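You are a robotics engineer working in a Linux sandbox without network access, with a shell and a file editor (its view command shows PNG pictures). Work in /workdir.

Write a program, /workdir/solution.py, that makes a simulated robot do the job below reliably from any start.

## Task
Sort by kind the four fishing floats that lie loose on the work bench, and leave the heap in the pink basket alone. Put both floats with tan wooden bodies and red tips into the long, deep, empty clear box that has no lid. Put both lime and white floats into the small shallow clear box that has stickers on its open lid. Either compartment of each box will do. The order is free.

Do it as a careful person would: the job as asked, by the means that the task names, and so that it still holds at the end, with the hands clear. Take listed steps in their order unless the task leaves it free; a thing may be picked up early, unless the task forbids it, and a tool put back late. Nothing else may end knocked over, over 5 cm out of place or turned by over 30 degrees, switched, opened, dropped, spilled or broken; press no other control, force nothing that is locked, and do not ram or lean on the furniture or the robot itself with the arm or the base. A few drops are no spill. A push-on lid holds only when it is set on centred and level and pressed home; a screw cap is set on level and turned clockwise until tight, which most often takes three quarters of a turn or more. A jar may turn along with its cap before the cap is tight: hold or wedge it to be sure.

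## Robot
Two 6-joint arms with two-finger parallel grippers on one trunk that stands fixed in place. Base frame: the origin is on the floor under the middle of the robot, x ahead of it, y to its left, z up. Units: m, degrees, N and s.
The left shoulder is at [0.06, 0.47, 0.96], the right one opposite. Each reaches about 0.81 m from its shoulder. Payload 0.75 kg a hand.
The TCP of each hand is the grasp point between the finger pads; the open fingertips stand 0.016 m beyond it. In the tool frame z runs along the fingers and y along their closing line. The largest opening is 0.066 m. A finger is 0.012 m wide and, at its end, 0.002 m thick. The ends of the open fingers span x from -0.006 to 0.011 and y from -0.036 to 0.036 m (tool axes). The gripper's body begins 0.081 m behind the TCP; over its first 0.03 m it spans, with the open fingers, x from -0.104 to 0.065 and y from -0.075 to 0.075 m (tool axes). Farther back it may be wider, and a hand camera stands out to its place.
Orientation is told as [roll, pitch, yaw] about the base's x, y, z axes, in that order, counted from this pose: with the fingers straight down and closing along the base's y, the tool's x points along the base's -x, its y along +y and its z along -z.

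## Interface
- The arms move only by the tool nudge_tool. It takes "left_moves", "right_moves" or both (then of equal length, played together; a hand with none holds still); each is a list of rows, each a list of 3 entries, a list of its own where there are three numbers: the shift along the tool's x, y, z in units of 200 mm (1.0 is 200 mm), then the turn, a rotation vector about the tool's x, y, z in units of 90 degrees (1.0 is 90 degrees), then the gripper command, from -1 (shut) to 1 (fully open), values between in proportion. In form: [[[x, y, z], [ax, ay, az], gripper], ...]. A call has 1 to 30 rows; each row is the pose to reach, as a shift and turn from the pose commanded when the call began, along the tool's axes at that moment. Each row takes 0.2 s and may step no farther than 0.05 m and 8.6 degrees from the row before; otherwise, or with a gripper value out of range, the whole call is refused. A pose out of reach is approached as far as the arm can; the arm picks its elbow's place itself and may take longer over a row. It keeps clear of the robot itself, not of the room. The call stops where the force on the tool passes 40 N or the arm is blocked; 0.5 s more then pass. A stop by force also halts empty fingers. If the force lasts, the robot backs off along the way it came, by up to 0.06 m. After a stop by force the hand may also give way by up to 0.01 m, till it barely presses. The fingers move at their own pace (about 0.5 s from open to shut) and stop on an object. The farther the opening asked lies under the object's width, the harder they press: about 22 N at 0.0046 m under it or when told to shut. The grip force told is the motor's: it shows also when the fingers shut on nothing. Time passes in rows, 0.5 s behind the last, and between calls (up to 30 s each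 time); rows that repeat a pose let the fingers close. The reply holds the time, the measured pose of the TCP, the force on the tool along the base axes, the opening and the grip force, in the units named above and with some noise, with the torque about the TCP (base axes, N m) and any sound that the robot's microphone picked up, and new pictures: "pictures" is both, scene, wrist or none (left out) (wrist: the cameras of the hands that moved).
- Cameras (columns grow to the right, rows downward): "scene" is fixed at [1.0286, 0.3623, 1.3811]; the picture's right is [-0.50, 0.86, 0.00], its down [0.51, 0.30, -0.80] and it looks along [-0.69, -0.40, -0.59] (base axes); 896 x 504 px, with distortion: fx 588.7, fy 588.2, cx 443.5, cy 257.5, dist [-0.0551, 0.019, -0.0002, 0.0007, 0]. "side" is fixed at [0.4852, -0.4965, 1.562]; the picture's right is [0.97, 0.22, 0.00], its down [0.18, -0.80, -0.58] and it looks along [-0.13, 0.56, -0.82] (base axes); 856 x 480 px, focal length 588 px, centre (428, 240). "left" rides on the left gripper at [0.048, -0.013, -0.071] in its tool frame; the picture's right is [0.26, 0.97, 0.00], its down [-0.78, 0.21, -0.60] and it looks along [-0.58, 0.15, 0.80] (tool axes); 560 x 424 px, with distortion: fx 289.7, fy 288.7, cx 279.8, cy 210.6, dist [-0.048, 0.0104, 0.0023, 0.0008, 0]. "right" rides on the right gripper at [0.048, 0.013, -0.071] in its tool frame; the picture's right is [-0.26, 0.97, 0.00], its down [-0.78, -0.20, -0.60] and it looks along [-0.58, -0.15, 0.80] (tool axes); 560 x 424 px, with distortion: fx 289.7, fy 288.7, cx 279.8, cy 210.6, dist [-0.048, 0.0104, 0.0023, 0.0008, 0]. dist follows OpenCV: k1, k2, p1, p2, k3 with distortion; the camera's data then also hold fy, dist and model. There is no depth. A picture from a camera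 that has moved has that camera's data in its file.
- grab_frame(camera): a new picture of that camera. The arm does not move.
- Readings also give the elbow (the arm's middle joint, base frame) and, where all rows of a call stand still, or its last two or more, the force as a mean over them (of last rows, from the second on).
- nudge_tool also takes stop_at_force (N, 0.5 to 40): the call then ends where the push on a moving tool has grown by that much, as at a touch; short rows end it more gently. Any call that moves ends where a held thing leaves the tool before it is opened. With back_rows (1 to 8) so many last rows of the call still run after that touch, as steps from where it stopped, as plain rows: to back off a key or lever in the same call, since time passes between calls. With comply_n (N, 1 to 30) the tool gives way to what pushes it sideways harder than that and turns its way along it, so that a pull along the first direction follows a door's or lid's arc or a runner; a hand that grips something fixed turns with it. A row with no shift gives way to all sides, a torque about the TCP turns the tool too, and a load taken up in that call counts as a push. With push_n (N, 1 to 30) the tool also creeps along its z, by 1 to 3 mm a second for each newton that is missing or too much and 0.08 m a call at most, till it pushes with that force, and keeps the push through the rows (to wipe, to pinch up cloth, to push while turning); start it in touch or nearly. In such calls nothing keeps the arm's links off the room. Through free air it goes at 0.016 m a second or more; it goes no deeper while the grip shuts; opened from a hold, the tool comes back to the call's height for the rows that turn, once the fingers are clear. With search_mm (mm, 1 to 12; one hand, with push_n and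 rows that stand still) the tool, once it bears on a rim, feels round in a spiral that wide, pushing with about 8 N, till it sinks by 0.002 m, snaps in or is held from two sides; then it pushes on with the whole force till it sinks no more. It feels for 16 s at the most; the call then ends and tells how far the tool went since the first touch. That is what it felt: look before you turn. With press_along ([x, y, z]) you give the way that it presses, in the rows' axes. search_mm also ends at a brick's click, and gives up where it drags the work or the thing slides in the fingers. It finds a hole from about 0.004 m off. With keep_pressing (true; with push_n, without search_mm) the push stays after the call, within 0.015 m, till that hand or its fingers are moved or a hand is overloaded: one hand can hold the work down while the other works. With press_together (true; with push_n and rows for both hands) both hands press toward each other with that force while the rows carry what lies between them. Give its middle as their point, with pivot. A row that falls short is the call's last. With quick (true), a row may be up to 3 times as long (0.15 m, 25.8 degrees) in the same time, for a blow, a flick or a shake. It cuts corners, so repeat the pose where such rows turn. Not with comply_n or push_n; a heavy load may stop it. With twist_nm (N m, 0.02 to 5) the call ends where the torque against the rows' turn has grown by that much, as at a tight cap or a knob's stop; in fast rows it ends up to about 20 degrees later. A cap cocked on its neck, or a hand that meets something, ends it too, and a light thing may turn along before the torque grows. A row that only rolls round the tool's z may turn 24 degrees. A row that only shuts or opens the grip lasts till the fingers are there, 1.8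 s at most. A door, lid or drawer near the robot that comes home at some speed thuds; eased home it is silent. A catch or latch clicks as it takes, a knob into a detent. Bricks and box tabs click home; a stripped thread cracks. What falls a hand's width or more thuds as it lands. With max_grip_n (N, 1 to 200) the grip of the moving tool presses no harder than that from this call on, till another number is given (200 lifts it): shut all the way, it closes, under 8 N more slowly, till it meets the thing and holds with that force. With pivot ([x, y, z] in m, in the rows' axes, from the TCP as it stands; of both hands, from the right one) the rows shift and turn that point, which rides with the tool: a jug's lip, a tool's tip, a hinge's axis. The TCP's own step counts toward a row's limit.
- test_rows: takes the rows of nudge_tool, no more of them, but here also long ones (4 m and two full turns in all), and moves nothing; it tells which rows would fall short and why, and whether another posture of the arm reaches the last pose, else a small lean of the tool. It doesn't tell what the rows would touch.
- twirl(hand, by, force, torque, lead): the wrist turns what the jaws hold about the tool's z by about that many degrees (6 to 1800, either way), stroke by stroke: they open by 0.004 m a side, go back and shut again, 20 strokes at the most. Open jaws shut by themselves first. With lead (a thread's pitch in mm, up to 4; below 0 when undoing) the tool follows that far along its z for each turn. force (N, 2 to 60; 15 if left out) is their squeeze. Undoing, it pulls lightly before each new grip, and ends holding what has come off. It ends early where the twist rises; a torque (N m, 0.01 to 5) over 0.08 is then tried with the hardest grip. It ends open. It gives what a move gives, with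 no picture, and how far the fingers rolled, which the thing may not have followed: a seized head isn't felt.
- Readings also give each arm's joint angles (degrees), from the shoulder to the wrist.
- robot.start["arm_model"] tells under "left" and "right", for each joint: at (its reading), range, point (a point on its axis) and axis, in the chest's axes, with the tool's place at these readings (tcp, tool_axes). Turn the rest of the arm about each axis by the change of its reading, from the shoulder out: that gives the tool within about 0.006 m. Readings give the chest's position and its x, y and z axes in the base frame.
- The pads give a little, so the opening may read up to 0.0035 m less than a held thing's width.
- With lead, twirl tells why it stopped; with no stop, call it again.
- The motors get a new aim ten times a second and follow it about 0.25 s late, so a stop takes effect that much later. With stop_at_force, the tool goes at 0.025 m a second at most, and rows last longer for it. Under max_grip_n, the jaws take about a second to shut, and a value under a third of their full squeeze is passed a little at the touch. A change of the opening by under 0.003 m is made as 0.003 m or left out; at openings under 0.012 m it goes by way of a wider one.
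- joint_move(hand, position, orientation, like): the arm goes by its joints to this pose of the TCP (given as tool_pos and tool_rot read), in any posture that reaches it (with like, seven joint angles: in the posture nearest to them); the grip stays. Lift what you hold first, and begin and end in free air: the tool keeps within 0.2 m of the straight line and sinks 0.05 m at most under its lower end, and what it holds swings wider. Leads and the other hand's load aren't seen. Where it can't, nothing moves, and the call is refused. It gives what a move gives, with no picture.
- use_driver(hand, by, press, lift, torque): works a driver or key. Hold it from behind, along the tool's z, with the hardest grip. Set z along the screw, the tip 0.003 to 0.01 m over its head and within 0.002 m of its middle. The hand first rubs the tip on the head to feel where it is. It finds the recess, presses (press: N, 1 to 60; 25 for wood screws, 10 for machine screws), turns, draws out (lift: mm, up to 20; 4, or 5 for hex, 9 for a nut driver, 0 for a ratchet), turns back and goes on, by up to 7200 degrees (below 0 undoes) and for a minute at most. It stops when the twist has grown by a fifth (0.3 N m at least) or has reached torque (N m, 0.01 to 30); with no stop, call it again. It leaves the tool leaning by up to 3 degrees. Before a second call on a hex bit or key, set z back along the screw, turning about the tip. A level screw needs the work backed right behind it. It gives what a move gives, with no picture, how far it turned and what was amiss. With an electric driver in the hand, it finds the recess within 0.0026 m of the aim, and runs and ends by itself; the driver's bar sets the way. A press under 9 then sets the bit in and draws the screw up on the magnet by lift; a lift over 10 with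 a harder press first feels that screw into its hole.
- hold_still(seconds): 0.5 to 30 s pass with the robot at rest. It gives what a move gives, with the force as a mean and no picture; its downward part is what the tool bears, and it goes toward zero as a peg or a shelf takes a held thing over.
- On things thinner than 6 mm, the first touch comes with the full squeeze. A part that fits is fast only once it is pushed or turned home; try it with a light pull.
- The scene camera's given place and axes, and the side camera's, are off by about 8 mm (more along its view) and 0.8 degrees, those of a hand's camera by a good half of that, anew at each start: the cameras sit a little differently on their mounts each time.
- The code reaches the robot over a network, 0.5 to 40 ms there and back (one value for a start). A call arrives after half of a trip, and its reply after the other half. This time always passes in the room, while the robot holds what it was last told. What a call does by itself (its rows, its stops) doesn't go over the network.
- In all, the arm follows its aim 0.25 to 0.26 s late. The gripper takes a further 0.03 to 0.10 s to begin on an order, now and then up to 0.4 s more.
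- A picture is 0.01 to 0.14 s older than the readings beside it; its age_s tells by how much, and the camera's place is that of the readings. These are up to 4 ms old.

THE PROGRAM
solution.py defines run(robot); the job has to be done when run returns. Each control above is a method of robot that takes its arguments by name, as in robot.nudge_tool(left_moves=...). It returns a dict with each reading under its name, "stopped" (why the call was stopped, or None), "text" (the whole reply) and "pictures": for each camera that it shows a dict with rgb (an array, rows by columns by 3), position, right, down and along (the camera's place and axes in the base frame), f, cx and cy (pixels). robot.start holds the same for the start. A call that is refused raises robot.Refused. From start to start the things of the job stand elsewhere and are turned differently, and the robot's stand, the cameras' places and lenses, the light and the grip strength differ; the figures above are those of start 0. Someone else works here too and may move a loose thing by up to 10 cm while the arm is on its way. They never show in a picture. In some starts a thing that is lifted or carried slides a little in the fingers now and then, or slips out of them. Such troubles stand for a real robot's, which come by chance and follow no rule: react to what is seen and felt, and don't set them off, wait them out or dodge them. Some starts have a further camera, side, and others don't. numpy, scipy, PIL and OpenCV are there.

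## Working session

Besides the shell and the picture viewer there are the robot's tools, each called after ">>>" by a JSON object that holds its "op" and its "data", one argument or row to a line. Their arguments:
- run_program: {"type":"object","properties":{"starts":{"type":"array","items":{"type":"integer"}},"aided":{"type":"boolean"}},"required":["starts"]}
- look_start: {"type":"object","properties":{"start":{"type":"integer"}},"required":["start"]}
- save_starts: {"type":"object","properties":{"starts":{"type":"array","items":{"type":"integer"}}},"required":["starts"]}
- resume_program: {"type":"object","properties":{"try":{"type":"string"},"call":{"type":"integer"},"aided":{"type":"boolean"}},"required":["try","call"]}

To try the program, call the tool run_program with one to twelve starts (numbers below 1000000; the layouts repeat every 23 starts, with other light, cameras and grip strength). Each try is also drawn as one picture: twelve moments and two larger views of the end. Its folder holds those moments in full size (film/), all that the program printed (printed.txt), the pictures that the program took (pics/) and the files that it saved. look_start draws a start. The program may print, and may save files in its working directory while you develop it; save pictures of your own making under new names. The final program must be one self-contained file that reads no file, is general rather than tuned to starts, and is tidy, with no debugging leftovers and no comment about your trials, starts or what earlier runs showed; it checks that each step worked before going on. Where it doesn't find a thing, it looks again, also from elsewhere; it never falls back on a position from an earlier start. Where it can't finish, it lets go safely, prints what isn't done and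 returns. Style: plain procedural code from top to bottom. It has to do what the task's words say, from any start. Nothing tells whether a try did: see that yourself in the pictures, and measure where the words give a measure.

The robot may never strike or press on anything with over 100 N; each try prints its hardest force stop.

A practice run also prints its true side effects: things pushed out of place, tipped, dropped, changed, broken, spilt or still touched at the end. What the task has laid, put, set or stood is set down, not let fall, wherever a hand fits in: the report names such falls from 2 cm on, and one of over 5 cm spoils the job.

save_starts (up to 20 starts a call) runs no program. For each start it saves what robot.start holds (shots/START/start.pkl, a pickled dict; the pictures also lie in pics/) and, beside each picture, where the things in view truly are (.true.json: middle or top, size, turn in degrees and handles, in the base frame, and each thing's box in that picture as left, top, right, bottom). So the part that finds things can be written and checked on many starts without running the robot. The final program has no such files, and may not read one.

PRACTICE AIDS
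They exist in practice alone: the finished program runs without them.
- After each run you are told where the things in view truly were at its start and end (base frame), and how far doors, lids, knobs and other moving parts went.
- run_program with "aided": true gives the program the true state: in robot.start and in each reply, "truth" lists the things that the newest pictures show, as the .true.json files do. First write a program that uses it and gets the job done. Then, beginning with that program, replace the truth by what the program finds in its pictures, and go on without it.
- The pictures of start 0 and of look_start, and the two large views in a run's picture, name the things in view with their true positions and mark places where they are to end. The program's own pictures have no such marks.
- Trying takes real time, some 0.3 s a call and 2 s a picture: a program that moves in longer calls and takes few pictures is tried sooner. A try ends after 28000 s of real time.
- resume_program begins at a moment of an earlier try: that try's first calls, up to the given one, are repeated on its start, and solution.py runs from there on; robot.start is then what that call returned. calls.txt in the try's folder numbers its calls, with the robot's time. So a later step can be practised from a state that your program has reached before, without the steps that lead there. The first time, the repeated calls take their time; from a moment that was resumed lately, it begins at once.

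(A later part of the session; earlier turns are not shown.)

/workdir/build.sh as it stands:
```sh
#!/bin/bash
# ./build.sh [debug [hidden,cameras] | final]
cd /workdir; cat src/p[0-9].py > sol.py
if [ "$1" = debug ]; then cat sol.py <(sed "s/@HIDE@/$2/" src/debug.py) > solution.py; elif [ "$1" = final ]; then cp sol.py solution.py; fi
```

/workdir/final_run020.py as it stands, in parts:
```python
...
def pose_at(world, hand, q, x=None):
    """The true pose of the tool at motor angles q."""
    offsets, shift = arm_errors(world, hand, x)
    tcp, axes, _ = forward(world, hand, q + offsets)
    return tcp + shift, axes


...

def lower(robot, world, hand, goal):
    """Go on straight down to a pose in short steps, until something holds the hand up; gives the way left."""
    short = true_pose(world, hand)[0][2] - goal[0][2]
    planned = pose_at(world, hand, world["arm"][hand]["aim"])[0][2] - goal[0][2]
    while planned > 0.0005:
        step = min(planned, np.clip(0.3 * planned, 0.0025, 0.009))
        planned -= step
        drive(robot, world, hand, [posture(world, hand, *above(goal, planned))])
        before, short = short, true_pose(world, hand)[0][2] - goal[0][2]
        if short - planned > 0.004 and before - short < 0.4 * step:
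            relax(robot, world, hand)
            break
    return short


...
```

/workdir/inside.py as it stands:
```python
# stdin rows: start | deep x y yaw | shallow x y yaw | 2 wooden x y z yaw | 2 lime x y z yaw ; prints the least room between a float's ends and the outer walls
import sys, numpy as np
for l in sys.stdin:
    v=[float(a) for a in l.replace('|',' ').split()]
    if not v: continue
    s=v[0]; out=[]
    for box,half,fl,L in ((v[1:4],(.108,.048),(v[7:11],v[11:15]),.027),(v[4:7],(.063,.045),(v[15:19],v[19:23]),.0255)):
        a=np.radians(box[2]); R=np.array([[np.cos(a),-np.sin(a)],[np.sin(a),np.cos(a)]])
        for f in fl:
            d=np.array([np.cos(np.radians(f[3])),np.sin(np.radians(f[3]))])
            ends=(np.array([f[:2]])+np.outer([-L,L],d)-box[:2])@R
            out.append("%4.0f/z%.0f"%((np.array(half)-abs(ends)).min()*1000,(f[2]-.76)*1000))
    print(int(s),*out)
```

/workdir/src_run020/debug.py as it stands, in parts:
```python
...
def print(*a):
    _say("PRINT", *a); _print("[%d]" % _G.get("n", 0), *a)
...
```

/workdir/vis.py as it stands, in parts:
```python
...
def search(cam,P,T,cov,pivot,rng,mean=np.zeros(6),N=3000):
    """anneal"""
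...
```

```bash
cd /workdir && ./build.sh final && cmp solution.py final_run020.py && echo restored
```

```text
restored
```

```bash
cd /workdir && cat > t50.py <<'E'
import re,glob,numpy as np
rows=[]
num=r'[-\d.e]+'
for f in sorted(glob.glob('runs/0[12]*/trace.txt')):
    if int(f[5:8])<11: continue
    L=open(f).read().split('\n'); seq=[]; prev=None
    for i,l in enumerate(L):
        m=re.search(r'\] drive (\w+) n(\d+) at \[(.*?)\] err \[(.*?)\] dq .* F \[(.*?)\] w (\S+)',l)
        if m:
            d=dict(n=int(m[2]),at=np.array(m[3].split(),float),err=np.array(m[4].split(),float),F=np.array(m[5].split(','),float),w=float(m[6]),call=int(l[1:4]))
            if d['n']==1: seq.append(d)
            else: seq=[]; prev=d
        elif '] lower short' in l:
            rows.append((f[5:-10],prev,seq,float(l.split()[-2]))); seq=[]
print(len(rows))
out=[]
for name,prev,seq,short in rows:
    if not seq: continue
    kind='rel' if seq[0]['w']<0.017 else 'pin'
    Fz=[prev['F'][2]]+[s['F'][2] for s in seq]; ez=[prev['err'][2]]+[s['err'][2] for s in seq]
    if ez[-1]>4:
        free=[f for f,e in zip(Fz,ez) if e<2] or Fz[:1]
        out.append((Fz[-1]-Fz[0],Fz[-1]-min(Fz[:-1]),Fz[-1]-np.median(Fz[:-1]),name,seq[-1]['call'],kind,short,np.round(ez[-4:],1),np.round(Fz[-4:],1),Fz[0]))
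out.sort(key=lambda o:o[0])
print(len(out))
for o in out[:30]: print('%.1f %.1f %.1f'%o[:3],*o[3:])
print(np.percentile([o[0] for o in out],[1,5,25,50,75,95]))
print('odd short')
for o in out:
    if (o[5]=='pin' and o[6]>11.5) or o[5]=='rel': print('%.1f %.1f %.1f'%o[:3],*o[3:])
print(np.percentile([o[6] for o in out if o[5]=='pin'],[0,1,5,25,50,75,95,99,100]))
E
python3 t50.py; grep -n "lower(robot" -B12 -A10 solution.py | sed -n 55,120p; grep -n "^PATIENCE\|^ROUNDS" solution.py
```

```text
377
189
-0.6 0.7 -0.1 011_start33 118 rel 9.2 [1.  1.3 2.7 4.2] [4.1 4.6 4.9 4.8] 5.4
0.2 1.0 0.9 011_start20 122 pin 9.9 [2.3 2.3 2.  4.5] [5.5 5.7 5.5 6.5] 6.3
0.7 1.8 0.3 017_start113 139 pin 9.6 [4.2 4.4 2.1 4.2] [5.1 3.3 5.5 5.1] 4.4
2.5 3.1 2.5 011_start16 131 pin 9.5 [0.6 3.  4.1 6.6] [4.1 4.  4.9 7.1] 4.6
2.7 3.6 2.7 011_start20 49 pin 9.6 [2.7 1.9 1.8 4.2] [5.1 4.1 6.1 7.7] 5.0
2.7 4.1 2.7 021_start121 147 pin 8.7 [2.1 0.5 3.2 5.8] [4.7 5.7 8.1 7.4] 4.7
2.8 4.5 2.8 013_start36 133 pin 7.7 [0.3 0.7 2.4 4.8] [5.9 4.8 7.7 8.3] 5.5
2.9 3.6 3.2 011_start32 62 pin 9.7 [1.5 0.7 1.8 4.3] [5.  5.  6.5 8.6] 5.7
2.9 3.6 3.0 013_start20 136 pin 10.1 [ 2.3 -1.   2.2  4.7] [5.4 5.  8.  8.6] 5.7
2.9 4.2 2.9 014_start37 101 pin 8.2 [0.2 0.3 2.8 5.3] [4.5 6.  7.9 8.5] 5.6
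2.9 3.1 2.9 017_start109 137 pin 8.0 [0.3 0.3 2.7 5.1] [4.5 5.4 6.5 7.5] 4.6
3.2 4.1 3.2 012_start29 138 pin 9.1 [2.4 1.1 3.7 6.2] [4.  5.9 5.1 8.1] 4.9
3.2 3.2 1.6 012_start31 134 pin 9.7 [ 2.6 -0.2  1.8  4.3] [6.3 6.1 8.  7.8] 4.6
3.2 4.5 3.8 017_start109 103 pin 10.2 [0.1 1.  2.4 4.8] [5.1 5.  6.6 9.5] 6.3
3.3 3.4 3.0 012_start43 144 pin 9.7 [1.1 0.8 1.9 4.3] [4.7 5.3 6.3 8.1] 4.8
3.3 3.7 3.3 019_start54 100 pin 8.0 [-0.9  0.5  2.7  5.1] [4.1 6.6 5.9 7.8] 4.5
3.4 3.7 3.5 018_start53 152 pin 8.8 [0.2 1.  3.4 5.9] [5.5 5.5 7.7 9. ] 5.6
3.5 3.5 2.2 012_start20 141 pin 10.3 [-3.5 -0.9  2.4  4.9] [4.8 5.2 6.9 7.2] 3.7
3.7 4.9 3.8 014_start20 125 pin 10.5 [ 1.7 -0.6  2.5  5.1] [4.3 5.3 8.6 9.2] 5.5
3.7 4.4 3.7 011_start14 102 pin 8.2 [0.2 0.5 2.7 5.3] [4.4 4.7 7.2 8.3] 4.6
3.8 3.8 2.8 014_start34 135 pin 10.0 [1.  0.3 2.1 4.6] [5.2 5.9 6.9 8.4] 4.6
3.9 4.9 4.4 012_start24 98 pin 10.1 [1.1 0.6 2.2 4.7] [5.  5.  7.7 9.9] 6.0
3.9 3.9 2.9 013_start34 88 pin 9.8 [-1.7 -1.1  2.1  4.4] [6.  5.9 7.9 8.8] 4.9
4.1 5.1 3.9 012_start27 68 pin 10.5 [1.6 0.  2.6 5.1] [5.7 4.4 7.2 9.5] 5.4
4.2 5.3 4.6 014_start37 32 pin 9.8 [-0.6 -0.5  1.9  4.4] [4.6 4.3 7.5 9.6] 5.4
4.2 4.2 3.9 018_start48 147 pin 8.9 [-0.3  1.   3.5  6. ] [5.  5.5 7.  9.1] 4.9
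4.3 4.3 3.6 011_start33 64 pin 10.6 [1.  0.8 2.7 5.2] [5.9 5.2 7.4 9.2] 4.9
4.3 6.0 4.3 014_start20 68 pin 8.5 [-0.5  0.6  3.2  5.7] [ 5.4  7.   8.9 10.7] 6.4
4.3 5.2 3.9 014_start34 100 pin 8.5 [-0.8  1.2  3.2  5.6] [5.2 5.6 7.6 9.1] 4.8
4.3 4.3 4.1 019_start56 141 pin 8.5 [1.3 2.  3.  5.6] [4.8 5.1 7.6 9.1] 4.8
[0.64 2.9  5.   6.3  7.5  9.4 ]
odd short
-0.6 0.7 -0.1 011_start33 118 rel 9.2 [1.  1.3 2.7 4.2] [4.1 4.6 4.9 4.8] 5.4
4.7 6.2 6.0 012_start24 65 pin 12.1 [-0.1  0.2  0.9  4.2] [ 6.4  4.9  5.1 11.1] 6.4
5.2 5.2 4.6 013_start34 170 pin 17.3 [-0.7  1.2  6. ] [ 5.9  7.1 11.1] 5.9
6.2 7.4 6.2 018_start47 70 pin 12.3 [ 0.5 -0.   1.1  4.4] [ 6.4  5.2  7.6 12.6] 6.4
6.5 6.5 5.7 013_start34 144 pin 17.2 [-0.2  1.1  5.9] [ 4.6  6.3 11.1] 4.6
9.1 9.1 7.1 013_start34 205 pin 18.3 [-1.8  2.2  7. ] [ 3.3  7.4 12.4] 3.3
9.4 9.4 6.8 013_start34 285 pin 19.9 [-0.3  3.9  8.7] [ 3.6  8.8 13. ] 3.6
10.4 10.4 7.2 013_start34 328 pin 21.1 [0.9 4.9 9.8] [ 5.1 11.4 15.5] 5.1
10.9 10.9 8.3 013_start34 269 pin 19.6 [-1.6  3.8  8.4] [ 4.8 10.  15.7] 4.8
[ 5.5    7.187  7.535  8.475  9.     9.8   11.3   19.639 21.1  ]
1557-            raise Setback("the hand doesn't fit where the float is to go")
1558-        if np.linalg.norm((release["pose"][0] - true_pose(world, hand)[0])[:2]) < 0.015:
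1559-            break
1560-    height = max(height, carry_height(world, hand, release["pose"], arm["held"]))
1561-    top = raised(world, hand, release["pose"], height)
1562-    travel(robot, world, hand, above(top, -0.008), height)
1563:    if lower(robot, world, hand, release["pose"]) + release["fall"] > 0.024:
1564-        raise Setback("the hand is held up on the way down")
1565-    if not is_holding(world, hand):
1566-        raise Setback("the float has slipped out")
1567-    set_fingers(robot, world, hand, LETTING_GO)
1568-    arm["held"] = None
1569-    withdraw(robot, world, hand)
1570-
1571-
1572-def withdraw(robot, world, hand):
1573-    """Lift a hand straight up out of the things, and open it if it is empty."""
91:ROUNDS = 24                                     # of looking for a float and moving it
92:PATIENCE = 3                                    # after so many setbacks running, all is measured anew
```

```bash
cd /workdir && grep -l "^def lower" src/*.py && python3 - <<'E'
import glob
f=[g for g in glob.glob('src/p*.py') if 'def lower(' in open(g).read()][0]
s=open(f).read()
a='''    planned = pose_at(world, hand, world["arm"][hand]["aim"])[0][2] - goal[0][2]
    while planned > 0.0005:
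'''
b='''    planned = pose_at(world, hand, world["arm"][hand]["aim"])[0][2] - goal[0][2]
    in_free_air = world["reading"][hand + "_contact_force"][2]
    while planned > 0.0005:
'''
assert s.count(a)==1; s=s.replace(a,b)
a='''        if short - planned > 0.004 and before - short < 0.4 * step:
'''
b='''        pushed_up = world["reading"][hand + "_contact_force"][2] - in_free_air > 2
        allowed_lag = 0.004 if pushed_up else 0.007             # friction alone may stall a short step
        if short - planned > allowed_lag and before - short < 0.4 * step:
'''
assert s.count(a)==1; s=s.replace(a,b)
open(f,'w').write(s)
E
./build.sh final && python3 lint.py solution.py && diff final_run020.py solution.py; python3 -c "import ast;ast.parse(open('/workdir/solution.py').read())"; cp solution.py final_run025.py
```

```text
src/p3.py
unused top {'run'}
1047a1048
>     in_free_air = world["reading"][hand + "_contact_force"][2]
1053c1054,1056
<         if short - planned > 0.004 and before - short < 0.4 * step:
---
>         pushed_up = world["reading"][hand + "_contact_force"][2] - in_free_air > 2
>         allowed_lag = 0.004 if pushed_up else 0.007             # friction alone may stall a short step
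>         if short - planned > allowed_lag and before - short < 0.4 * step:
```

>>> {"op": "run_program", "data": {
  "starts": [128,129,130,131,132,133,134,135,136,137,138,144]
}}

```text
start 128: the program ran to its end; ended at 380 s after 179 calls; force stops 0; side effects: none; picture: runs/025_start128/film.png
truly, at the start (base frame, m): wooden float middle [0.573, 0.226, 0.766], turned 38.0 degrees; deep sorting box middle [0.622, 0.085, 0.791], turned -135.0 degrees; wooden float middle [0.555, 0.148, 0.766], turned 0.0 degrees; large lime float middle [0.444, 0.048, 0.767], turned 65.0 degrees; labelled sorting box middle [0.543, -0.179, 0.775], turned 1.0 degrees; large lime float middle [0.274, -0.035, 0.767], turned -42.0 degrees; labelled sorting box lid middle [0.542, -0.087, 0.785], turned to 179.5 degrees (shut 0.0, open 182.0); white jar lid middle [0.654, -0.046, 0.767], turned -135.0 degrees
truly, at the end (base frame, m): wooden float middle [0.602, 0.044, 0.769], turned -34.0 degrees; deep sorting box middle [0.622, 0.085, 0.791], turned -135.0 degrees; wooden float middle [0.59, 0.036, 0.769], turned -43.0 degrees; large lime float middle [0.571, -0.164, 0.77], turned 36.0 degrees; labelled sorting box middle [0.542, -0.179, 0.775], turned 1.0 degrees; large lime float middle [0.516, -0.174, 0.77], turned -90.0 degrees; dish cloth middle [0.474, -0.575, 0.801], its own corners [[0.465, -0.41, 0.801], [0.312, -0.578, 0.802], [0.481, -0.733, 0.801], [0.633, -0.565, 0.801]], 100% lying open; labelled sorting box lid middle [0.541, -0.087, 0.785], turned to 179.5 degrees (shut 0.0, open 182.0)
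truly, parts that move: labelled sorting box lid turns from 0 (shut) to 182 (open) degrees: 179.5 at the start, 179.5 to 179.5 on the way, 179.5 at the end; scale tare button slides from 0 (shut) to 2 (open) mm: -0 at the start, -0 to -0 on the way, -0 at the end; swivel box lid turns from 0 (shut) to 182 (open) degrees: -0 at the start, -0 to -0 on the way, -0 at the end; top right small parts cabinet drawer slides from 0 (shut) to 117 (open) mm: 0 at the start, 0 to 0 on the way, 0 at the end; middle right small parts cabinet drawer slides from 0 (shut) to 117 (open) mm: 0 at the start, 0 to 0 on the way, 0 at the end
a lime float is set down in the shallow box
a wooden float is set down in the deep box
a wooden float is set down in the deep box
a lime float is set down in the shallow box
sorted: 2 of 2 wooden floats in the deep box, 2 of 2 lime floats in the shallow box

start 129: the program ran to its end; ended at 402 s after 183 calls; force stops 0; side effects: none; picture: runs/025_start129/film.png
truly, at the start (base frame, m): wooden float middle [0.645, 0.232, 0.766], turned -29.0 degrees; deep sorting box middle [0.622, 0.085, 0.791], turned -135.0 degrees; wooden float middle [0.479, 0.158, 0.766], turned -107.0 degrees; large lime float middle [0.426, 0.064, 0.767], turned 170.0 degrees; labelled sorting box middle [0.537, -0.167, 0.775], turned 0.0 degrees; large lime float middle [0.341, -0.011, 0.767], turned 91.0 degrees; labelled sorting box lid middle [0.537, -0.075, 0.785], turned to 179.5 degrees (shut 0.0, open 182.0)
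truly, at the end (base frame, m): wooden float middle [0.598, 0.046, 0.769], turned -81.0 degrees; deep sorting box middle [0.622, 0.085, 0.791], turned -135.0 degrees; wooden float middle [0.579, 0.02, 0.769], turned -57.0 degrees; large lime float middle [0.565, -0.175, 0.77], turned -148.0 degrees; labelled sorting box middle [0.537, -0.167, 0.775], turned 0.0 degrees; large lime float middle [0.502, -0.164, 0.77], turned -35.0 degrees; dish cloth middle [0.474, -0.575, 0.801], its own corners [[0.465, -0.41, 0.801], [0.312, -0.577, 0.802], [0.481, -0.733, 0.801], [0.634, -0.565, 0.801]], 100% lying open
truly, parts that move: labelled sorting box lid turns from 0 (shut) to 182 (open) degrees: 179.5 at the start, 179.5 to 179.5 on the way, 179.5 at the end; scale tare button slides from 0 (shut) to 2 (open) mm: -0 at the start, -0 to -0 on the way, -0 at the end; swivel box lid turns from 0 (shut) to 182 (open) degrees: -0 at the start, -0 to -0 on the way, -0 at the end; top right small parts cabinet drawer slides from 0 (shut) to 117 (open) mm: 0 at the start, 0 to 0 on the way, 0 at the end
a wooden float is set down in the deep box
a lime float is set down in the shallow box
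a wooden float is set down in the deep box
a lime float is set down in the shallow box
sorted: 2 of 2 wooden floats in the deep box, 2 of 2 lime floats in the shallow box

start 130: the program ran to its end; ended at 357 s after 176 calls; force stops 0; side effects: none; picture: runs/025_start130/film.png
truly, at the start (base frame, m): wooden float middle [0.326, 0.218, 0.766], turned -94.0 degrees; deep sorting box middle [0.478, 0.169, 0.791], turned -85.0 degrees; wooden float middle [0.328, 0.071, 0.766], turned 55.0 degrees; large lime float middle [0.304, -0.021, 0.767], turned -115.0 degrees; labelled sorting box middle [0.466, -0.173, 0.775], turned 24.0 degrees; large lime float middle [0.341, -0.201, 0.767], turned 84.0 degrees; labelled sorting box lid middle [0.428, -0.089, 0.785], turned to 179.5 degrees (shut 0.0, open 182.0); white jar lid middle [0.595, 0.03, 0.767], turned -90.0 degrees; red jar lid middle [0.6, 0.13, 0.767], turned -90.0 degrees
truly, at the end (base frame, m): wooden float middle [0.469, 0.231, 0.769], turned 6.0 degrees; deep sorting box middle [0.477, 0.178, 0.791], turned -85.0 degrees; wooden float middle [0.488, 0.122, 0.769], turned -179.0 degrees; large lime float middle [0.495, -0.15, 0.77], turned 178.0 degrees; labelled sorting box middle [0.466, -0.173, 0.775], turned 24.0 degrees; large lime float middle [0.439, -0.188, 0.77], turned -11.0 degrees; mobile phone middle [0.586, 0.344, 0.764], turned -84.0 degrees; labelled sorting box lid middle [0.428, -0.089, 0.785], turned to 179.5 degrees (shut 0.0, open 182.0); white bottle cap middle [0.64, 0.45, 0.766], turned -90.0 degrees
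truly, parts that move: labelled sorting box lid turns from 0 (shut) to 182 (open) degrees: 179.5 at the start, 179.5 to 179.5 on the way, 179.5 at the end; swivel box lid turns from 0 (shut) to 182 (open) degrees: -0 at the start, -0 to -0 on the way, -0 at the end; scale tare button slides from 0 (shut) to 2 (open) mm: -0 at the start, -0 to -0 on the way, -0 at the end
a wooden float is set down in the deep box
a lime float is set down in the shallow box
a wooden float is set down in the deep box
a lime float is set down in the shallow box
sorted: 2 of 2 wooden floats in the deep box, 2 of 2 lime floats in the shallow box

start 131: the program ran to its end; ended at 373 s after 177 calls; force stops 0; side effects: none; picture: runs/025_start131/film.png
truly, at the start (base frame, m): wooden float middle [0.643, 0.247, 0.766], turned 99.0 degrees; deep sorting box middle [0.603, 0.077, 0.791], turned -137.0 degrees; wooden float middle [0.48, 0.163, 0.766], turned -112.0 degrees; large lime float middle [0.37, 0.023, 0.767], turned -101.0 degrees; labelled sorting box middle [0.467, -0.167, 0.775], turned -100.0 degrees; large lime float middle [0.315, -0.04, 0.767], turned -153.0 degrees; labelled sorting box lid middle [0.558, -0.183, 0.785], turned to 179.5 degrees (shut 0.0, open 182.0); white jar lid middle [0.654, -0.046, 0.767], turned -135.0 degrees
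truly, at the end (base frame, m): wooden float middle [0.599, 0.053, 0.769], turned 135.0 degrees; deep sorting box middle [0.603, 0.077, 0.791], turned -137.0 degrees; wooden float middle [0.58, 0.034, 0.769], turned 134.0 degrees; large lime float middle [0.455, -0.2, 0.77], turned 176.0 degrees; labelled sorting box middle [0.467, -0.167, 0.775], turned -100.0 degrees; large lime float middle [0.477, -0.141, 0.77], turned 168.0 degrees; dish cloth middle [0.474, -0.575, 0.801], its own corners [[0.465, -0.41, 0.801], [0.312, -0.577, 0.802], [0.481, -0.733, 0.801], [0.634, -0.565, 0.801]], 100% lying open; labelled sorting box lid middle [0.558, -0.183, 0.785], turned to 179.5 degrees (shut 0.0, open 182.0); test glass middle [0.707, -0.311, 0.822], turned -135.0 degrees
truly, parts that move: labelled sorting box lid turns from 0 (shut) to 182 (open) degrees: 179.5 at the start, 179.5 to 179.5 on the way, 179.5 at the end; scale tare button slides from 0 (shut) to 2 (open) mm: -0 at the start, -0 to -0 on the way, -0 at the end; swivel box lid turns from 0 (shut) to 182 (open) degrees: -0 at the start, -0 to -0 on the way, -0 at the end
a lime float is set down in the shallow box
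a wooden float is set down in the deep box
a lime float is set down in the shallow box
a wooden float is set down in the deep box
sorted: 2 of 2 wooden floats in the deep box, 2 of 2 lime floats in the shallow box

start 132: the program ran to its end; ended at 376 s after 178 calls; force stops 0; side effects: none; picture: runs/025_start132/film.png
truly, at the start (base frame, m): wooden float middle [0.669, 0.265, 0.766], turned 104.0 degrees; deep sorting box middle [0.622, 0.085, 0.791], turned -135.0 degrees; wooden float middle [0.594, 0.18, 0.766], turned -152.0 degrees; large lime float middle [0.38, 0.052, 0.767], turned -146.0 degrees; labelled sorting box middle [0.489, -0.143, 0.775], turned -51.0 degrees; large lime float middle [0.4, -0.066, 0.767], turned 116.0 degrees; labelled sorting box lid middle [0.561, -0.086, 0.785], turned to 179.5 degrees (shut 0.0, open 182.0)
truly, at the end (base frame, m): wooden float middle [0.584, 0.032, 0.769], turned 125.0 degrees; deep sorting box middle [0.622, 0.085, 0.791], turned -135.0 degrees; wooden float middle [0.598, 0.059, 0.769], turned 145.0 degrees; large lime float middle [0.507, -0.166, 0.77], turned 172.0 degrees; labelled sorting box middle [0.489, -0.143, 0.775], turned -51.0 degrees; large lime float middle [0.468, -0.119, 0.77], turned 36.0 degrees; dish cloth middle [0.474, -0.575, 0.801], its own corners [[0.465, -0.41, 0.801], [0.312, -0.578, 0.802], [0.481, -0.733, 0.801], [0.633, -0.565, 0.801]], 100% lying open; test glass middle [0.707, -0.311, 0.822], turned -135.0 degrees
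truly, parts that move: labelled sorting box lid turns from 0 (shut) to 182 (open) degrees: 179.5 at the start, 179.5 to 179.5 on the way, 179.5 at the end; scale tare button slides from 0 (shut) to 2 (open) mm: -0 at the start, -0 to -0 on the way, -0 at the end; swivel box lid turns from 0 (shut) to 182 (open) degrees: -0 at the start, -0 to -0 on the way, -0 at the end
a lime float is set down in the shallow box
a wooden float is set down in the deep box
a lime float is set down in the shallow box
a wooden float is set down in the deep box
sorted: 2 of 2 wooden floats in the deep box, 2 of 2 lime floats in the shallow box

start 133: the program ran to its end; ended at 385 s after 178 calls; force stops 0; side effects: none; picture: runs/025_start133/film.png
truly, at the start (base frame, m): wooden float middle [0.569, 0.157, 0.766], turned 106.0 degrees; deep sorting box middle [0.622, 0.085, 0.791], turned -135.0 degrees; wooden float middle [0.416, 0.118, 0.766], turned -103.0 degrees; large lime float middle [0.505, -0.047, 0.767], turned 21.0 degrees; labelled sorting box middle [0.514, -0.179, 0.775], turned -57.0 degrees; large lime float middle [0.409, -0.075, 0.767], turned 41.0 degrees; labelled sorting box lid middle [0.591, -0.129, 0.785], turned to 179.5 degrees (shut 0.0, open 182.0)
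truly, at the end (base frame, m): wooden float middle [0.587, 0.025, 0.769], turned 131.0 degrees; deep sorting box middle [0.622, 0.085, 0.791], turned -135.0 degrees; wooden float middle [0.6, 0.043, 0.769], turned -61.0 degrees; large lime float middle [0.5, -0.153, 0.77], turned 151.0 degrees; labelled sorting box middle [0.514, -0.179, 0.775], turned -57.0 degrees; large lime float middle [0.535, -0.206, 0.77], turned -94.0 degrees; dish cloth middle [0.474, -0.575, 0.801], its own corners [[0.465, -0.41, 0.801], [0.312, -0.578, 0.802], [0.481, -0.733, 0.801], [0.633, -0.565, 0.801]], 100% lying open; labelled sorting box lid middle [0.591, -0.129, 0.785], turned to 179.5 degrees (shut 0.0, open 182.0); test glass middle [0.707, -0.311, 0.822], turned -135.0 degrees
truly, parts that move: labelled sorting box lid turns from 0 (shut) to 182 (open) degrees: 179.5 at the start, 179.5 to 179.5 on the way, 179.5 at the end; scale tare button slides from 0 (shut) to 2 (open) mm: -0 at the start, -0 to -0 on the way, -0 at the end; swivel box lid turns from 0 (shut) to 182 (open) degrees: -0 at the start, -0 to -0 on the way, -0 at the end
a wooden float is set down in the deep box
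a lime float is set down in the shallow box
a wooden float is set down in the deep box
a lime float is set down in the shallow box
sorted: 2 of 2 wooden floats in the deep box, 2 of 2 lime floats in the shallow box

start 134: the program ran to its end; ended at 467 s after 215 calls; force stops 1, the hardest at 40 N; side effects: none; picture: runs/025_start134/film.png
truly, at the start (base frame, m): wooden float middle [0.604, 0.278, 0.766], turned -136.0 degrees; deep sorting box middle [0.676, 0.141, 0.791], turned -132.0 degrees; wooden float middle [0.482, 0.178, 0.766], turned -142.0 degrees; large lime float middle [0.422, 0.109, 0.767], turned -34.0 degrees; labelled sorting box middle [0.56, -0.136, 0.775], turned 40.0 degrees; large lime float middle [0.372, 0.058, 0.767], turned -144.0 degrees; labelled sorting box lid middle [0.501, -0.066, 0.785], turned to 179.5 degrees (shut 0.0, open 182.0)
truly, at the end (base frame, m): wooden float middle [0.66, 0.101, 0.769], turned -75.0 degrees; deep sorting box middle [0.676, 0.141, 0.791], turned -132.0 degrees; wooden float middle [0.646, 0.087, 0.769], turned -44.0 degrees; large lime float middle [0.52, -0.158, 0.77], turned -72.0 degrees; labelled sorting box middle [0.56, -0.136, 0.775], turned 40.0 degrees; large lime float middle [0.537, -0.158, 0.77], turned -105.0 degrees; dish cloth middle [0.509, -0.54, 0.801], its own corners [[0.5, -0.374, 0.801], [0.348, -0.542, 0.802], [0.516, -0.698, 0.801], [0.669, -0.53, 0.801]], 100% lying open; labelled sorting box lid middle [0.501, -0.066, 0.785], turned to 179.7 degrees (shut 0.0, open 182.0)
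truly, parts that move: labelled sorting box lid turns from 0 (shut) to 182 (open) degrees: 179.5 at the start, 179.5 to 179.7 on the way, 179.7 at the end; scale tare button slides from 0 (shut) to 2 (open) mm: -0 at the start, -0 to -0 on the way, -0 at the end; swivel box lid turns from 0 (shut) to 182 (open) degrees: -0 at the start, -0 to -0 on the way, -0 at the end; top right small parts cabinet drawer slides from 0 (shut) to 117 (open) mm: 0 at the start, 0 to 0 on the way, 0 at the end
a wooden float is set down in the deep box
a wooden float is set down in the deep box
a lime float is set down in the shallow box
a lime float is set down for the other hand
a lime float is set down in the shallow box
sorted: 2 of 2 wooden floats in the deep box, 2 of 2 lime floats in the shallow box

start 135: the program ran to its end; ended at 384 s after 179 calls; force stops 0; side effects: none; picture: runs/025_start135/film.png
truly, at the start (base frame, m): wooden float middle [0.541, 0.213, 0.766], turned -134.0 degrees; deep sorting box middle [0.622, 0.085, 0.791], turned -135.0 degrees; wooden float middle [0.504, 0.215, 0.766], turned -140.0 degrees; large lime float middle [0.435, 0.064, 0.767], turned 41.0 degrees; labelled sorting box middle [0.5, -0.138, 0.775], turned 11.0 degrees; large lime float middle [0.397, -0.029, 0.767], turned -140.0 degrees; labelled sorting box lid middle [0.483, -0.048, 0.785], turned to 179.5 degrees (shut 0.0, open 182.0); white jar lid middle [0.654, -0.046, 0.767], turned -135.0 degrees
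truly, at the end (base frame, m): wooden float middle [0.608, 0.05, 0.769], turned 132.0 degrees; deep sorting box middle [0.622, 0.085, 0.791], turned -135.0 degrees; wooden float middle [0.592, 0.036, 0.769], turned 132.0 degrees; large lime float middle [0.462, -0.126, 0.77], turned 43.0 degrees; labelled sorting box middle [0.5, -0.139, 0.775], turned 11.0 degrees; large lime float middle [0.538, -0.15, 0.77], turned -139.0 degrees; dish cloth middle [0.474, -0.575, 0.801], its own corners [[0.465, -0.41, 0.801], [0.312, -0.577, 0.802], [0.481, -0.733, 0.801], [0.634, -0.565, 0.801]], 100% lying open; labelled sorting box lid middle [0.483, -0.049, 0.785], turned to 179.5 degrees (shut 0.0, open 182.0)
truly, parts that move: labelled sorting box lid turns from 0 (shut) to 182 (open) degrees: 179.5 at the start, 179.5 to 179.5 on the way, 179.5 at the end; scale tare button slides from 0 (shut) to 2 (open) mm: -0 at the start, -0 to -0 on the way, -0 at the end; swivel box lid turns from 0 (shut) to 182 (open) degrees: -0 at the start, -0 to -0 on the way, -0 at the end
a wooden float is set down in the deep box
a wooden float is set down in the deep box
a lime float is set down in the shallow box
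a lime float is set down in the shallow box
sorted: 2 of 2 wooden floats in the deep box, 2 of 2 lime floats in the shallow box

start 136: the program ran to its end; ended at 399 s after 175 calls; force stops 0; side effects: none; picture: runs/025_start136/film.png
truly, at the start (base frame, m): wooden float middle [0.657, 0.243, 0.766], turned -38.0 degrees; deep sorting box middle [0.707, 0.147, 0.791], turned -136.0 degrees; wooden float middle [0.52, 0.136, 0.766], turned -13.0 degrees; large lime float middle [0.503, 0.031, 0.767], turned 152.0 degrees; labelled sorting box middle [0.513, -0.126, 0.775], turned -57.0 degrees; large lime float middle [0.385, -0.085, 0.767], turned -122.0 degrees; labelled sorting box lid middle [0.59, -0.076, 0.785], turned to 179.5 degrees (shut 0.0, open 182.0)
truly, at the end (base frame, m): wooden float middle [0.698, 0.118, 0.769], turned -22.0 degrees; deep sorting box middle [0.705, 0.148, 0.791], turned -137.0 degrees; wooden float middle [0.67, 0.099, 0.769], turned -31.0 degrees; large lime float middle [0.481, -0.1, 0.77], turned 162.0 degrees; labelled sorting box middle [0.513, -0.126, 0.775], turned -57.0 degrees; large lime float middle [0.53, -0.16, 0.77], turned -151.0 degrees; dish cloth middle [0.545, -0.575, 0.801], its own corners [[0.536, -0.41, 0.801], [0.383, -0.577, 0.802], [0.552, -0.733, 0.801], [0.704, -0.565, 0.801]], 100% lying open
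truly, parts that move: labelled sorting box lid turns from 0 (shut) to 182 (open) degrees: 179.5 at the start, 179.5 to 179.5 on the way, 179.5 at the end; scale tare button slides from 0 (shut) to 2 (open) mm: -0 at the start, -0 to -0 on the way, -0 at the end; swivel box lid turns from 0 (shut) to 182 (open) degrees: -0 at the start, -0 to -0 on the way, -0 at the end
a lime float is set down in the shallow box
a wooden float is set down in the deep box
a wooden float is set down in the deep box
a lime float is set down in the shallow box
sorted: 2 of 2 wooden floats in the deep box, 2 of 2 lime floats in the shallow box

start 137: the program ran to its end; ended at 452 s after 210 calls; force stops 0; side effects: none; picture: runs/025_start137/film.png
truly, at the start (base frame, m): wooden float middle [0.638, 0.255, 0.766], turned 83.0 degrees; deep sorting box middle [0.595, 0.046, 0.791], turned 44.0 degrees; wooden float middle [0.589, 0.197, 0.766], turned -35.0 degrees; large lime float middle [0.475, 0.112, 0.767], turned 140.0 degrees; labelled sorting box middle [0.489, -0.182, 0.775], turned 99.0 degrees; large lime float middle [0.326, -0.011, 0.767], turned 156.0 degrees; labelled sorting box lid middle [0.398, -0.197, 0.785], turned to 179.5 degrees (shut 0.0, open 182.0)
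truly, at the end (base frame, m): wooden float middle [0.58, 0.011, 0.769], turned 137.0 degrees; deep sorting box middle [0.591, 0.042, 0.791], turned 44.0 degrees; wooden float middle [0.557, -0.006, 0.769], turned -46.0 degrees; large lime float middle [0.507, -0.21, 0.77], turned 132.0 degrees; labelled sorting box middle [0.489, -0.182, 0.775], turned 99.0 degrees; large lime float middle [0.48, -0.155, 0.77], turned 64.0 degrees; labelled sorting box lid middle [0.398, -0.197, 0.785], turned to 179.6 degrees (shut 0.0, open 182.0); dish cloth middle [0.474, -0.575, 0.801], its own corners [[0.465, -0.41, 0.801], [0.312, -0.578, 0.802], [0.481, -0.733, 0.801], [0.633, -0.565, 0.801]], 100% lying open; test glass middle [0.707, -0.311, 0.822], turned -135.0 degrees
truly, parts that move: labelled sorting box lid turns from 0 (shut) to 182 (open) degrees: 179.5 at the start, 179.5 to 179.6 on the way, 179.6 at the end; scale tare button slides from 0 (shut) to 2 (open) mm: -0 at the start, -0 to -0 on the way, -0 at the end; swivel box lid turns from 0 (shut) to 182 (open) degrees: -0 at the start, -0 to -0 on the way, -0 at the end
a lime float is set down in the shallow box
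a wooden float is set down in the deep box
a wooden float is set down in the deep box
a lime float is set down for the other hand
a lime float is set down in the shallow box
sorted: 2 of 2 wooden floats in the deep box, 2 of 2 lime floats in the shallow box

start 138: the program ran to its end; ended at 391 s after 177 calls; force stops 0; side effects: none; picture: runs/025_start138/film.png
truly, at the start (base frame, m): wooden float middle [0.609, 0.201, 0.766], turned -57.0 degrees; deep sorting box middle [0.622, 0.085, 0.791], turned -135.0 degrees; wooden float middle [0.513, 0.127, 0.766], turned 22.0 degrees; large lime float middle [0.383, -0.02, 0.767], turned -83.0 degrees; labelled sorting box middle [0.44, -0.168, 0.775], turned -30.0 degrees; large lime float middle [0.325, 0.014, 0.767], turned 9.0 degrees; labelled sorting box lid middle [0.486, -0.088, 0.785], turned to 179.4 degrees (shut 0.0, open 182.0); white jar lid middle [0.654, -0.046, 0.767], turned -135.0 degrees
truly, at the end (base frame, m): wooden float middle [0.604, 0.055, 0.769], turned -46.0 degrees; deep sorting box middle [0.622, 0.085, 0.791], turned -135.0 degrees; wooden float middle [0.59, 0.037, 0.769], turned -37.0 degrees; large lime float middle [0.472, -0.193, 0.77], turned -117.0 degrees; labelled sorting box middle [0.44, -0.168, 0.775], turned -30.0 degrees; large lime float middle [0.415, -0.156, 0.77], turned 6.0 degrees; dish cloth middle [0.474, -0.575, 0.801], its own corners [[0.465, -0.41, 0.801], [0.312, -0.577, 0.802], [0.481, -0.733, 0.801], [0.634, -0.565, 0.801]], 100% lying open; labelled sorting box lid middle [0.486, -0.088, 0.785], turned to 179.6 degrees (shut 0.0, open 182.0); test glass middle [0.707, -0.311, 0.822], turned -135.0 degrees
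truly, parts that move: labelled sorting box lid turns from 0 (shut) to 182 (open) degrees: 179.4 at the start, 179.4 to 179.6 on the way, 179.6 at the end; scale tare button slides from 0 (shut) to 2 (open) mm: -0 at the start, -0 to -0 on the way, -0 at the end; swivel box lid turns from 0 (shut) to 182 (open) degrees: -0 at the start, -0 to -0 on the way, -0 at the end
a lime float is set down in the shallow box
a lime float is set down in the shallow box
a wooden float is set down in the deep box
a wooden float is set down in the deep box
sorted: 2 of 2 wooden floats in the deep box, 2 of 2 lime floats in the shallow box

start 144: the program ran to its end; ended at 376 s after 176 calls; force stops 0; side effects: none; picture: runs/025_start144/film.png
truly, at the start (base frame, m): wooden float middle [0.582, 0.302, 0.766], turned -139.0 degrees; deep sorting box middle [0.607, 0.105, 0.791], turned 57.0 degrees; wooden float middle [0.517, 0.161, 0.766], turned -164.0 degrees; large lime float middle [0.465, 0.039, 0.767], turned 161.0 degrees; labelled sorting box middle [0.516, -0.1, 0.775], turned -95.0 degrees; large lime float middle [0.331, -0.054, 0.767], turned -135.0 degrees; white jar lid middle [0.654, -0.046, 0.767], turned -135.0 degrees; labelled sorting box lid middle [0.608, -0.107, 0.785], turned to 179.5 degrees (shut 0.0, open 182.0)
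truly, at the end (base frame, m): wooden float middle [0.648, 0.143, 0.769], turned 153.0 degrees; deep sorting box middle [0.606, 0.105, 0.791], turned 57.0 degrees; wooden float middle [0.587, 0.045, 0.769], turned 150.0 degrees; large lime float middle [0.53, -0.071, 0.77], turned -119.0 degrees; labelled sorting box middle [0.516, -0.1, 0.775], turned -94.0 degrees; large lime float middle [0.506, -0.126, 0.77], turned 179.0 degrees; dish cloth middle [0.474, -0.575, 0.801], its own corners [[0.465, -0.41, 0.801], [0.312, -0.578, 0.802], [0.481, -0.733, 0.801], [0.633, -0.565, 0.801]], 100% lying open; test glass middle [0.707, -0.311, 0.822], turned -135.0 degrees
truly, parts that move: labelled sorting box lid turns from 0 (shut) to 182 (open) degrees: 179.5 at the start, 179.5 to 179.5 on the way, 179.5 at the end; scale tare button slides from 0 (shut) to 2 (open) mm: -0 at the start, -0 to -0 on the way, -0 at the end; swivel box lid turns from 0 (shut) to 182 (open) degrees: -0 at the start, -0 to -0 on the way, -0 at the end
a lime float is set down in the shallow box
a wooden float is set down in the deep box
a wooden float is set down in the deep box
a lime float is set down in the shallow box
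sorted: 2 of 2 wooden floats in the deep box, 2 of 2 lime floats in the shallow box
```

```bash
cd /workdir && python3 inside.py <<'E'
128 .622 .085 -135 .542 -.179 1 .602 .044 .769 -34 .59 .036 .769 -43 .571 -.164 .77 36 .516 -.174 .77 -90
129 .622 .085 -135 .537 -.167 0 .598 .046 .769 -81 .579 .02 .769 -57 .565 -.175 .77 -148 .502 -.164 .77 -35
130 .477 .178 -85 .466 -.173 24 .469 .231 .769 6 .488 .122 .769 -179 .495 -.15 .77 178 .439 -.188 .77 -11
131 .603 .077 -137 .467 -.167 -100 .599 .053 .769 135 .58 .034 .769 134 .455 -.2 .77 176 .477 -.141 .77 168
132 .622 .085 -135 .489 -.143 -51 .584 .032 .769 125 .598 .059 .769 145 .507 -.166 .77 172 .468 -.119 .77 36
133 .622 .085 -135 .514 -.179 -57 .587 .025 .769 131 .6 .043 .769 -61 .5 -.153 .77 151 .535 -.206 .77 -94
134 .676 .141 -132 .56 -.136 40 .66 .101 .769 -75 .646 .087 .769 -44 .52 -.158 .77 -72 .537 -.158 .77 -105
135 .622 .085 -135 .5 -.139 11 .608 .05 .769 132 .592 .036 .769 132 .462 -.126 .77 43 .538 -.15 .77 -139
136 .705 .148 -137 .513 -.126 -57 .698 .118 .769 -22 .67 .099 .769 -31 .481 -.1 .77 162 .53 -.16 .77 -151
137 .591 .042 44 .489 -.182 99 .58 .011 .769 137 .557 -.006 .769 -46 .507 -.21 .77 132 .48 -.155 .77 64
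138 .622 .085 -135 .44 -.168 -30 .604 .055 .769 -46 .59 .037 .769 -37 .472 -.193 .77 -117 .415 -.156 .77 6
144 .606 .105 57 .516 -.1 -94 .648 .143 .769 153 .587 .045 .769 150 .53 -.071 .77 -119 .506 -.126 .77 179
E
grep -v "nudge_tool$\|grab_frame$" runs/025_start134/calls.txt; cat runs/025_start134/printed.txt; awk '{printf "%s:%s%s ", $1,$2,substr($4,1,1)}' runs/025_start134/calls.txt
```

```text
128    7/z9    9/z9   13/z10   14/z10
129   16/z9    6/z9   13/z10    7/z10
130   18/z9   15/z9    4/z10   11/z10
131    6/z9    5/z9   14/z10   14/z10
132   11/z9   20/z9   15/z10   18/z10
133    3/z9    8/z9   11/z10    9/z10
134   10/z9    7/z9    9/z10   10/z10
135    6/z9    8/z9    7/z10    6/z10
136    6/z9   10/z9    4/z10   15/z10
137    6/z9   10/z9   11/z10   14/z10
138   13/z9   10/z9   14/z10   15/z10
144    7/z9    4/z9   10/z10   11/z10
1 1.3 s joint_move
2 2.1 s joint_move
85 192.4 s joint_move
86 193.2 s joint_move
a wooden float is set down in the deep box
a wooden float is set down in the deep box
a lime float is set down in the shallow box
a lime float is set down for the other hand
a lime float is set down in the shallow box
sorted: 2 of 2 wooden floats in the deep box, 2 of 2 lime floats in the shallow box
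1:1.3j 2:2.1j 3:5.5n 4:9.8n 5:9.8g 6:9.9g 7:22.9n 8:22.9g 9:26.6n 10:26.6g 11:32.2n 12:33.5n 13:33.5g 14:39.0n 15:42.3n 16:42.3g 17:45.9n 18:46.0g 19:51.4n 20:52.8n 21:52.8g 22:57.8n 23:57.9g 24:57.9g 25:79.3n 26:80.3n 27:80.3g 28:84.3n 29:84.4g 30:86.8n 31:87.8n 32:88.7n 33:89.7n 34:90.6n 35:91.8n 36:93.9n 37:95.5n 38:95.6g 39:101.7n 40:104.4n 41:104.4g 42:105.8g 43:107.1g 44:110.3n 45:111.2n 46:112.2n 47:113.3n 48:114.2n 49:115.2n 50:116.1n 51:117.1n 52:118.0n 53:119.0n 54:119.9n 55:120.9n 56:122.2n 57:124.9n 58:126.2n 59:130.0n 60:130.1g 61:135.6n 62:135.7g 63:135.8g 64:158.3n 65:159.5n 66:159.5g 67:163.5n 68:163.5g 69:165.7n 70:166.6n 71:167.6n 72:168.5n 73:170.0n 74:170.9n 75:172.3n 76:174.2n 77:175.8n 78:175.9g 79:182.0n 80:186.0n 81:186.1g 82:187.3g 83:188.4g 84:191.7n 85:192.4j 86:193.2j 87:194.1n 88:195.1n 89:196.0n 90:197.0n 91:197.9n 92:198.9n 93:199.9n 94:200.8n 95:201.8n 96:202.7n 97:203.7n 98:204.7n 99:206.0n 100:208.6n 101:210.2n 102:215.3n 103:215.3g 104:221.6n 105:221.6g 106:221.7g 107:243.0n 108:243.1g 109:249.5n 110:249.6g 111:252.1n 112:253.0n 113:254.0n 114:254.9n 115:255.9n 116:256.9n 117:258.0n 118:260.0n 119:261.6n 120:261.6g 121:267.3n 122:269.0n 123:269.1g 124:270.5g 125:272.1g 126:274.2n 127:275.2n 128:276.1n 129:277.1n 130:278.0n 131:279.0n 132:279.9n 133:280.9n 134:282.7n 135:285.3n 136:287.9n 137:291.1n 138:291.1g 139:296.0n 140:296.1g 141:296.1g 142:322.8n 143:322.8g 144:327.1n 145:327.1g 146:329.5n 147:330.4n 148:331.4n 149:332.3n 150:333.3n 151:334.3n 152:335.4n 153:337.4n 154:338.9n 155:339.0g 156:344.4n 157:344.4g 158:346.4n 159:347.4n 160:348.3n 161:349.3n 162:350.2n 163:351.2n 164:352.1n 165:353.1n 166:354.1n 167:355.2n 168:358.1n 169:359.4n 170:363.4n 171:363.5g 172:369.1n 173:369.2g 174:369.2g 175:387.8n 176:387.9g 177:392.6n 178:392.7g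 179:394.9n 180:395.9n 181:396.8n 182:397.8n 183:398.8n 184:399.7n 185:400.9n 186:402.8n 187:404.4n 188:404.4g 189:410.2n 190:411.7n 191:411.8g 192:413.2g 193:414.5g 194:417.0n 195:417.9n 196:418.9n 197:419.8n 198:420.8n 199:421.7n 200:422.7n 201:423.7n 202:425.4n 203:428.1n 204:429.4n 205:433.2n 206:433.2g 207:438.0n 208:438.0g 209:438.1g 210:450.8n 211:450.9g 212:458.2n 213:462.0n 214:462.0g 215:466.8n 
```

View /workdir/runs/025_start134/film.png

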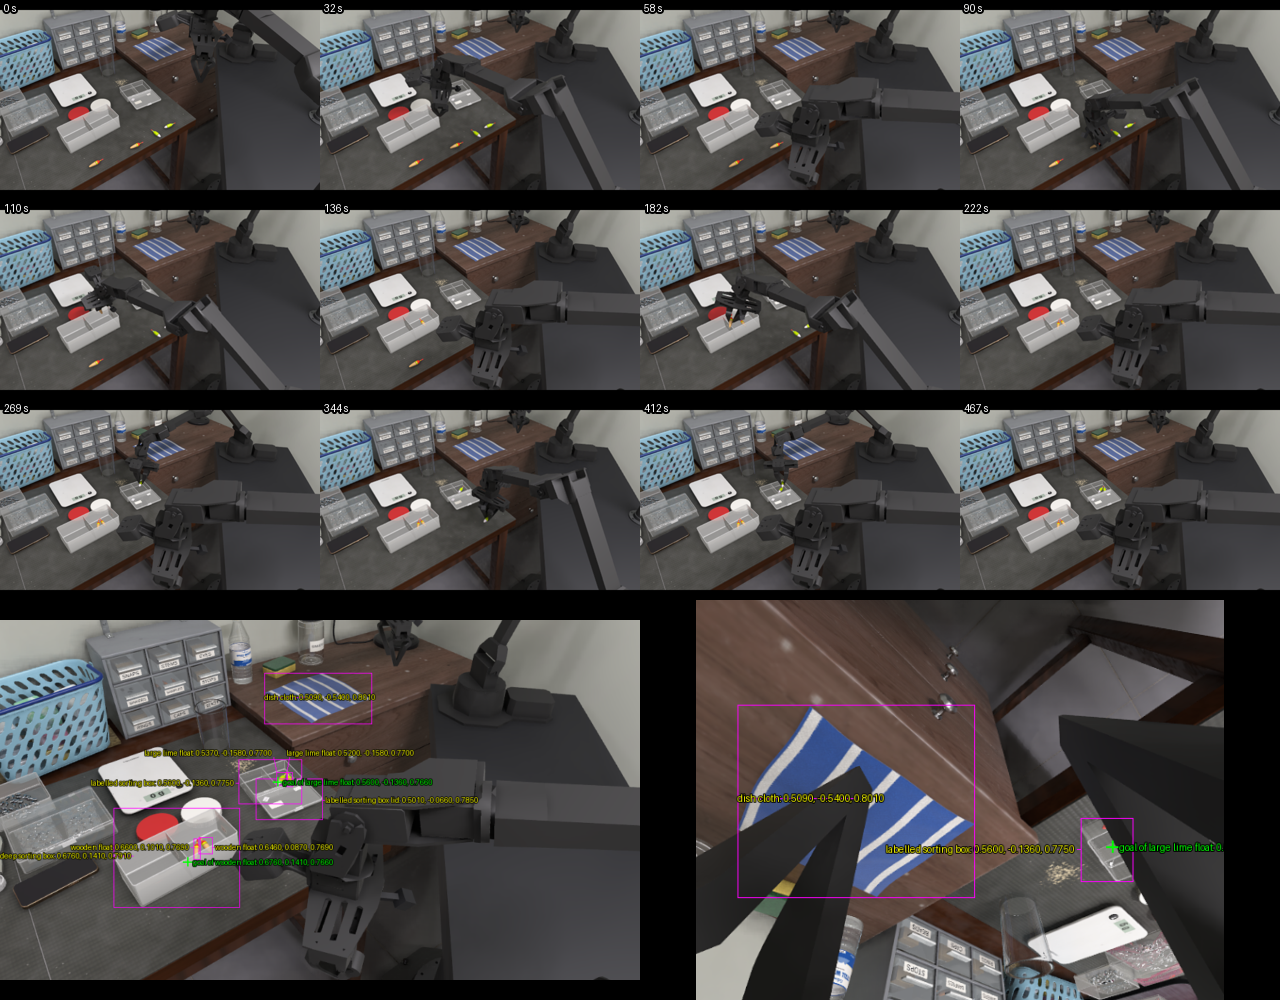

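```bash
cd /workdir && cat > solution.py <<'E'
def run(robot):
    r = robot.start
    print({k: r[k] for k in r if k.startswith("left_") or k in ("t", "stopped")})
E
```

```text
(no output)
```

>>> {"op": "resume_program", "data": {
  "try": "025_start134",
  "call": 84
}}

```text
start 134: the program ran to its end; ended at 192 s after 0 calls; force stops 1, the hardest at 40 N; side effects: float wood is still touched; picture: runs/026_start134/film.png
truly, at the start (base frame, m): wooden float middle [0.604, 0.278, 0.766], turned -136.0 degrees; deep sorting box middle [0.676, 0.141, 0.791], turned -132.0 degrees; wooden float middle [0.482, 0.178, 0.766], turned -142.0 degrees; large lime float middle [0.422, 0.109, 0.767], turned -34.0 degrees; labelled sorting box middle [0.56, -0.136, 0.775], turned 40.0 degrees; large lime float middle [0.372, 0.058, 0.767], turned -144.0 degrees; labelled sorting box lid middle [0.501, -0.066, 0.785], turned to 179.5 degrees (shut 0.0, open 182.0)
truly, at the end (base frame, m): wooden float middle [0.663, 0.101, 0.857], turned -54.0 degrees; deep sorting box middle [0.676, 0.141, 0.791], turned -132.0 degrees; wooden float middle [0.646, 0.087, 0.769], turned -44.0 degrees; large lime float middle [0.422, 0.109, 0.767], turned -34.0 degrees; labelled sorting box middle [0.56, -0.136, 0.775], turned 40.0 degrees; large lime float middle [0.372, 0.058, 0.767], turned -144.0 degrees; red jar lid middle [0.764, 0.057, 0.767], turned -135.0 degrees; white jar lid middle [0.689, -0.011, 0.767], turned -135.0 degrees; scale tare button middle [0.767, -0.081, 0.779], slid to -0.0 (shut 0.0, open 0.002); labelled sorting box lid middle [0.501, -0.066, 0.785], turned to 179.5 degrees (shut 0.0, open 182.0); mobile phone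 middle [0.905, 0.218, 0.764], turned -129.0 degrees; swivel bag middle [0.942, 0.06, 0.775], turned -47.0 degrees; scale middle [0.866, -0.103, 0.769], turned -135.0 degrees; dish cloth middle [0.509, -0.54, 0.801], its own corners [[0.5, -0.374, 0.801], [0.348, -0.542, 0.802], [0.516, -0.698, 0.801], [0.669, -0.53, 0.801]], 100% lying open; swivel box lid middle [0.968, 0.096, 0.8], turned to -0.0 degrees (shut 0.0, open 182.0); swivel box middle [0.968, 0.096, 0.777], turned -132.0 degrees
truly, parts that move: labelled sorting box lid turns from 0 (shut) to 182 (open) degrees: 179.5 at the start, 179.5 to 179.5 on the way, 179.5 at the end; scale tare button slides from 0 (shut) to 2 (open) mm: -0 at the start, -0 to -0 on the way, -0 at the end; swivel box lid turns from 0 (shut) to 182 (open) degrees: -0 at the start, -0 to -0 on the way, -0 at the end; top right small parts cabinet drawer slides from 0 (shut) to 117 (open) mm: 0 at the start, 0 to 0 on the way, 0 at the end
{'stopped': 'stopped in row 5 (left hand): the force on the tool passed its limit at 40 N (the readings are from after the stop); the commanded pose is now the measured one', 't': 191.7, 'left_tool_pos': [0.6583, 0.1063, 0.8661], 'left_tool_rot': [17.7, -33.2, -44.1], 'left_contact_force': [-21.7, 14.6, -2.1], 'left_torque': [-0.12, -0.27, -0.07], 'left_width': 0.0113, 'left_grasp_force': 12.0, 'left_joint angles': [34.8, 59.4, 0.0, 37.4, -16.6, 49.1, 3.1], 'left_elbow': [0.2969, 0.3049, 1.0611]}
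```

```bash
cd /workdir && ./build.sh final && cmp solution.py final_run025.py && echo restored
```

```text
restored
```

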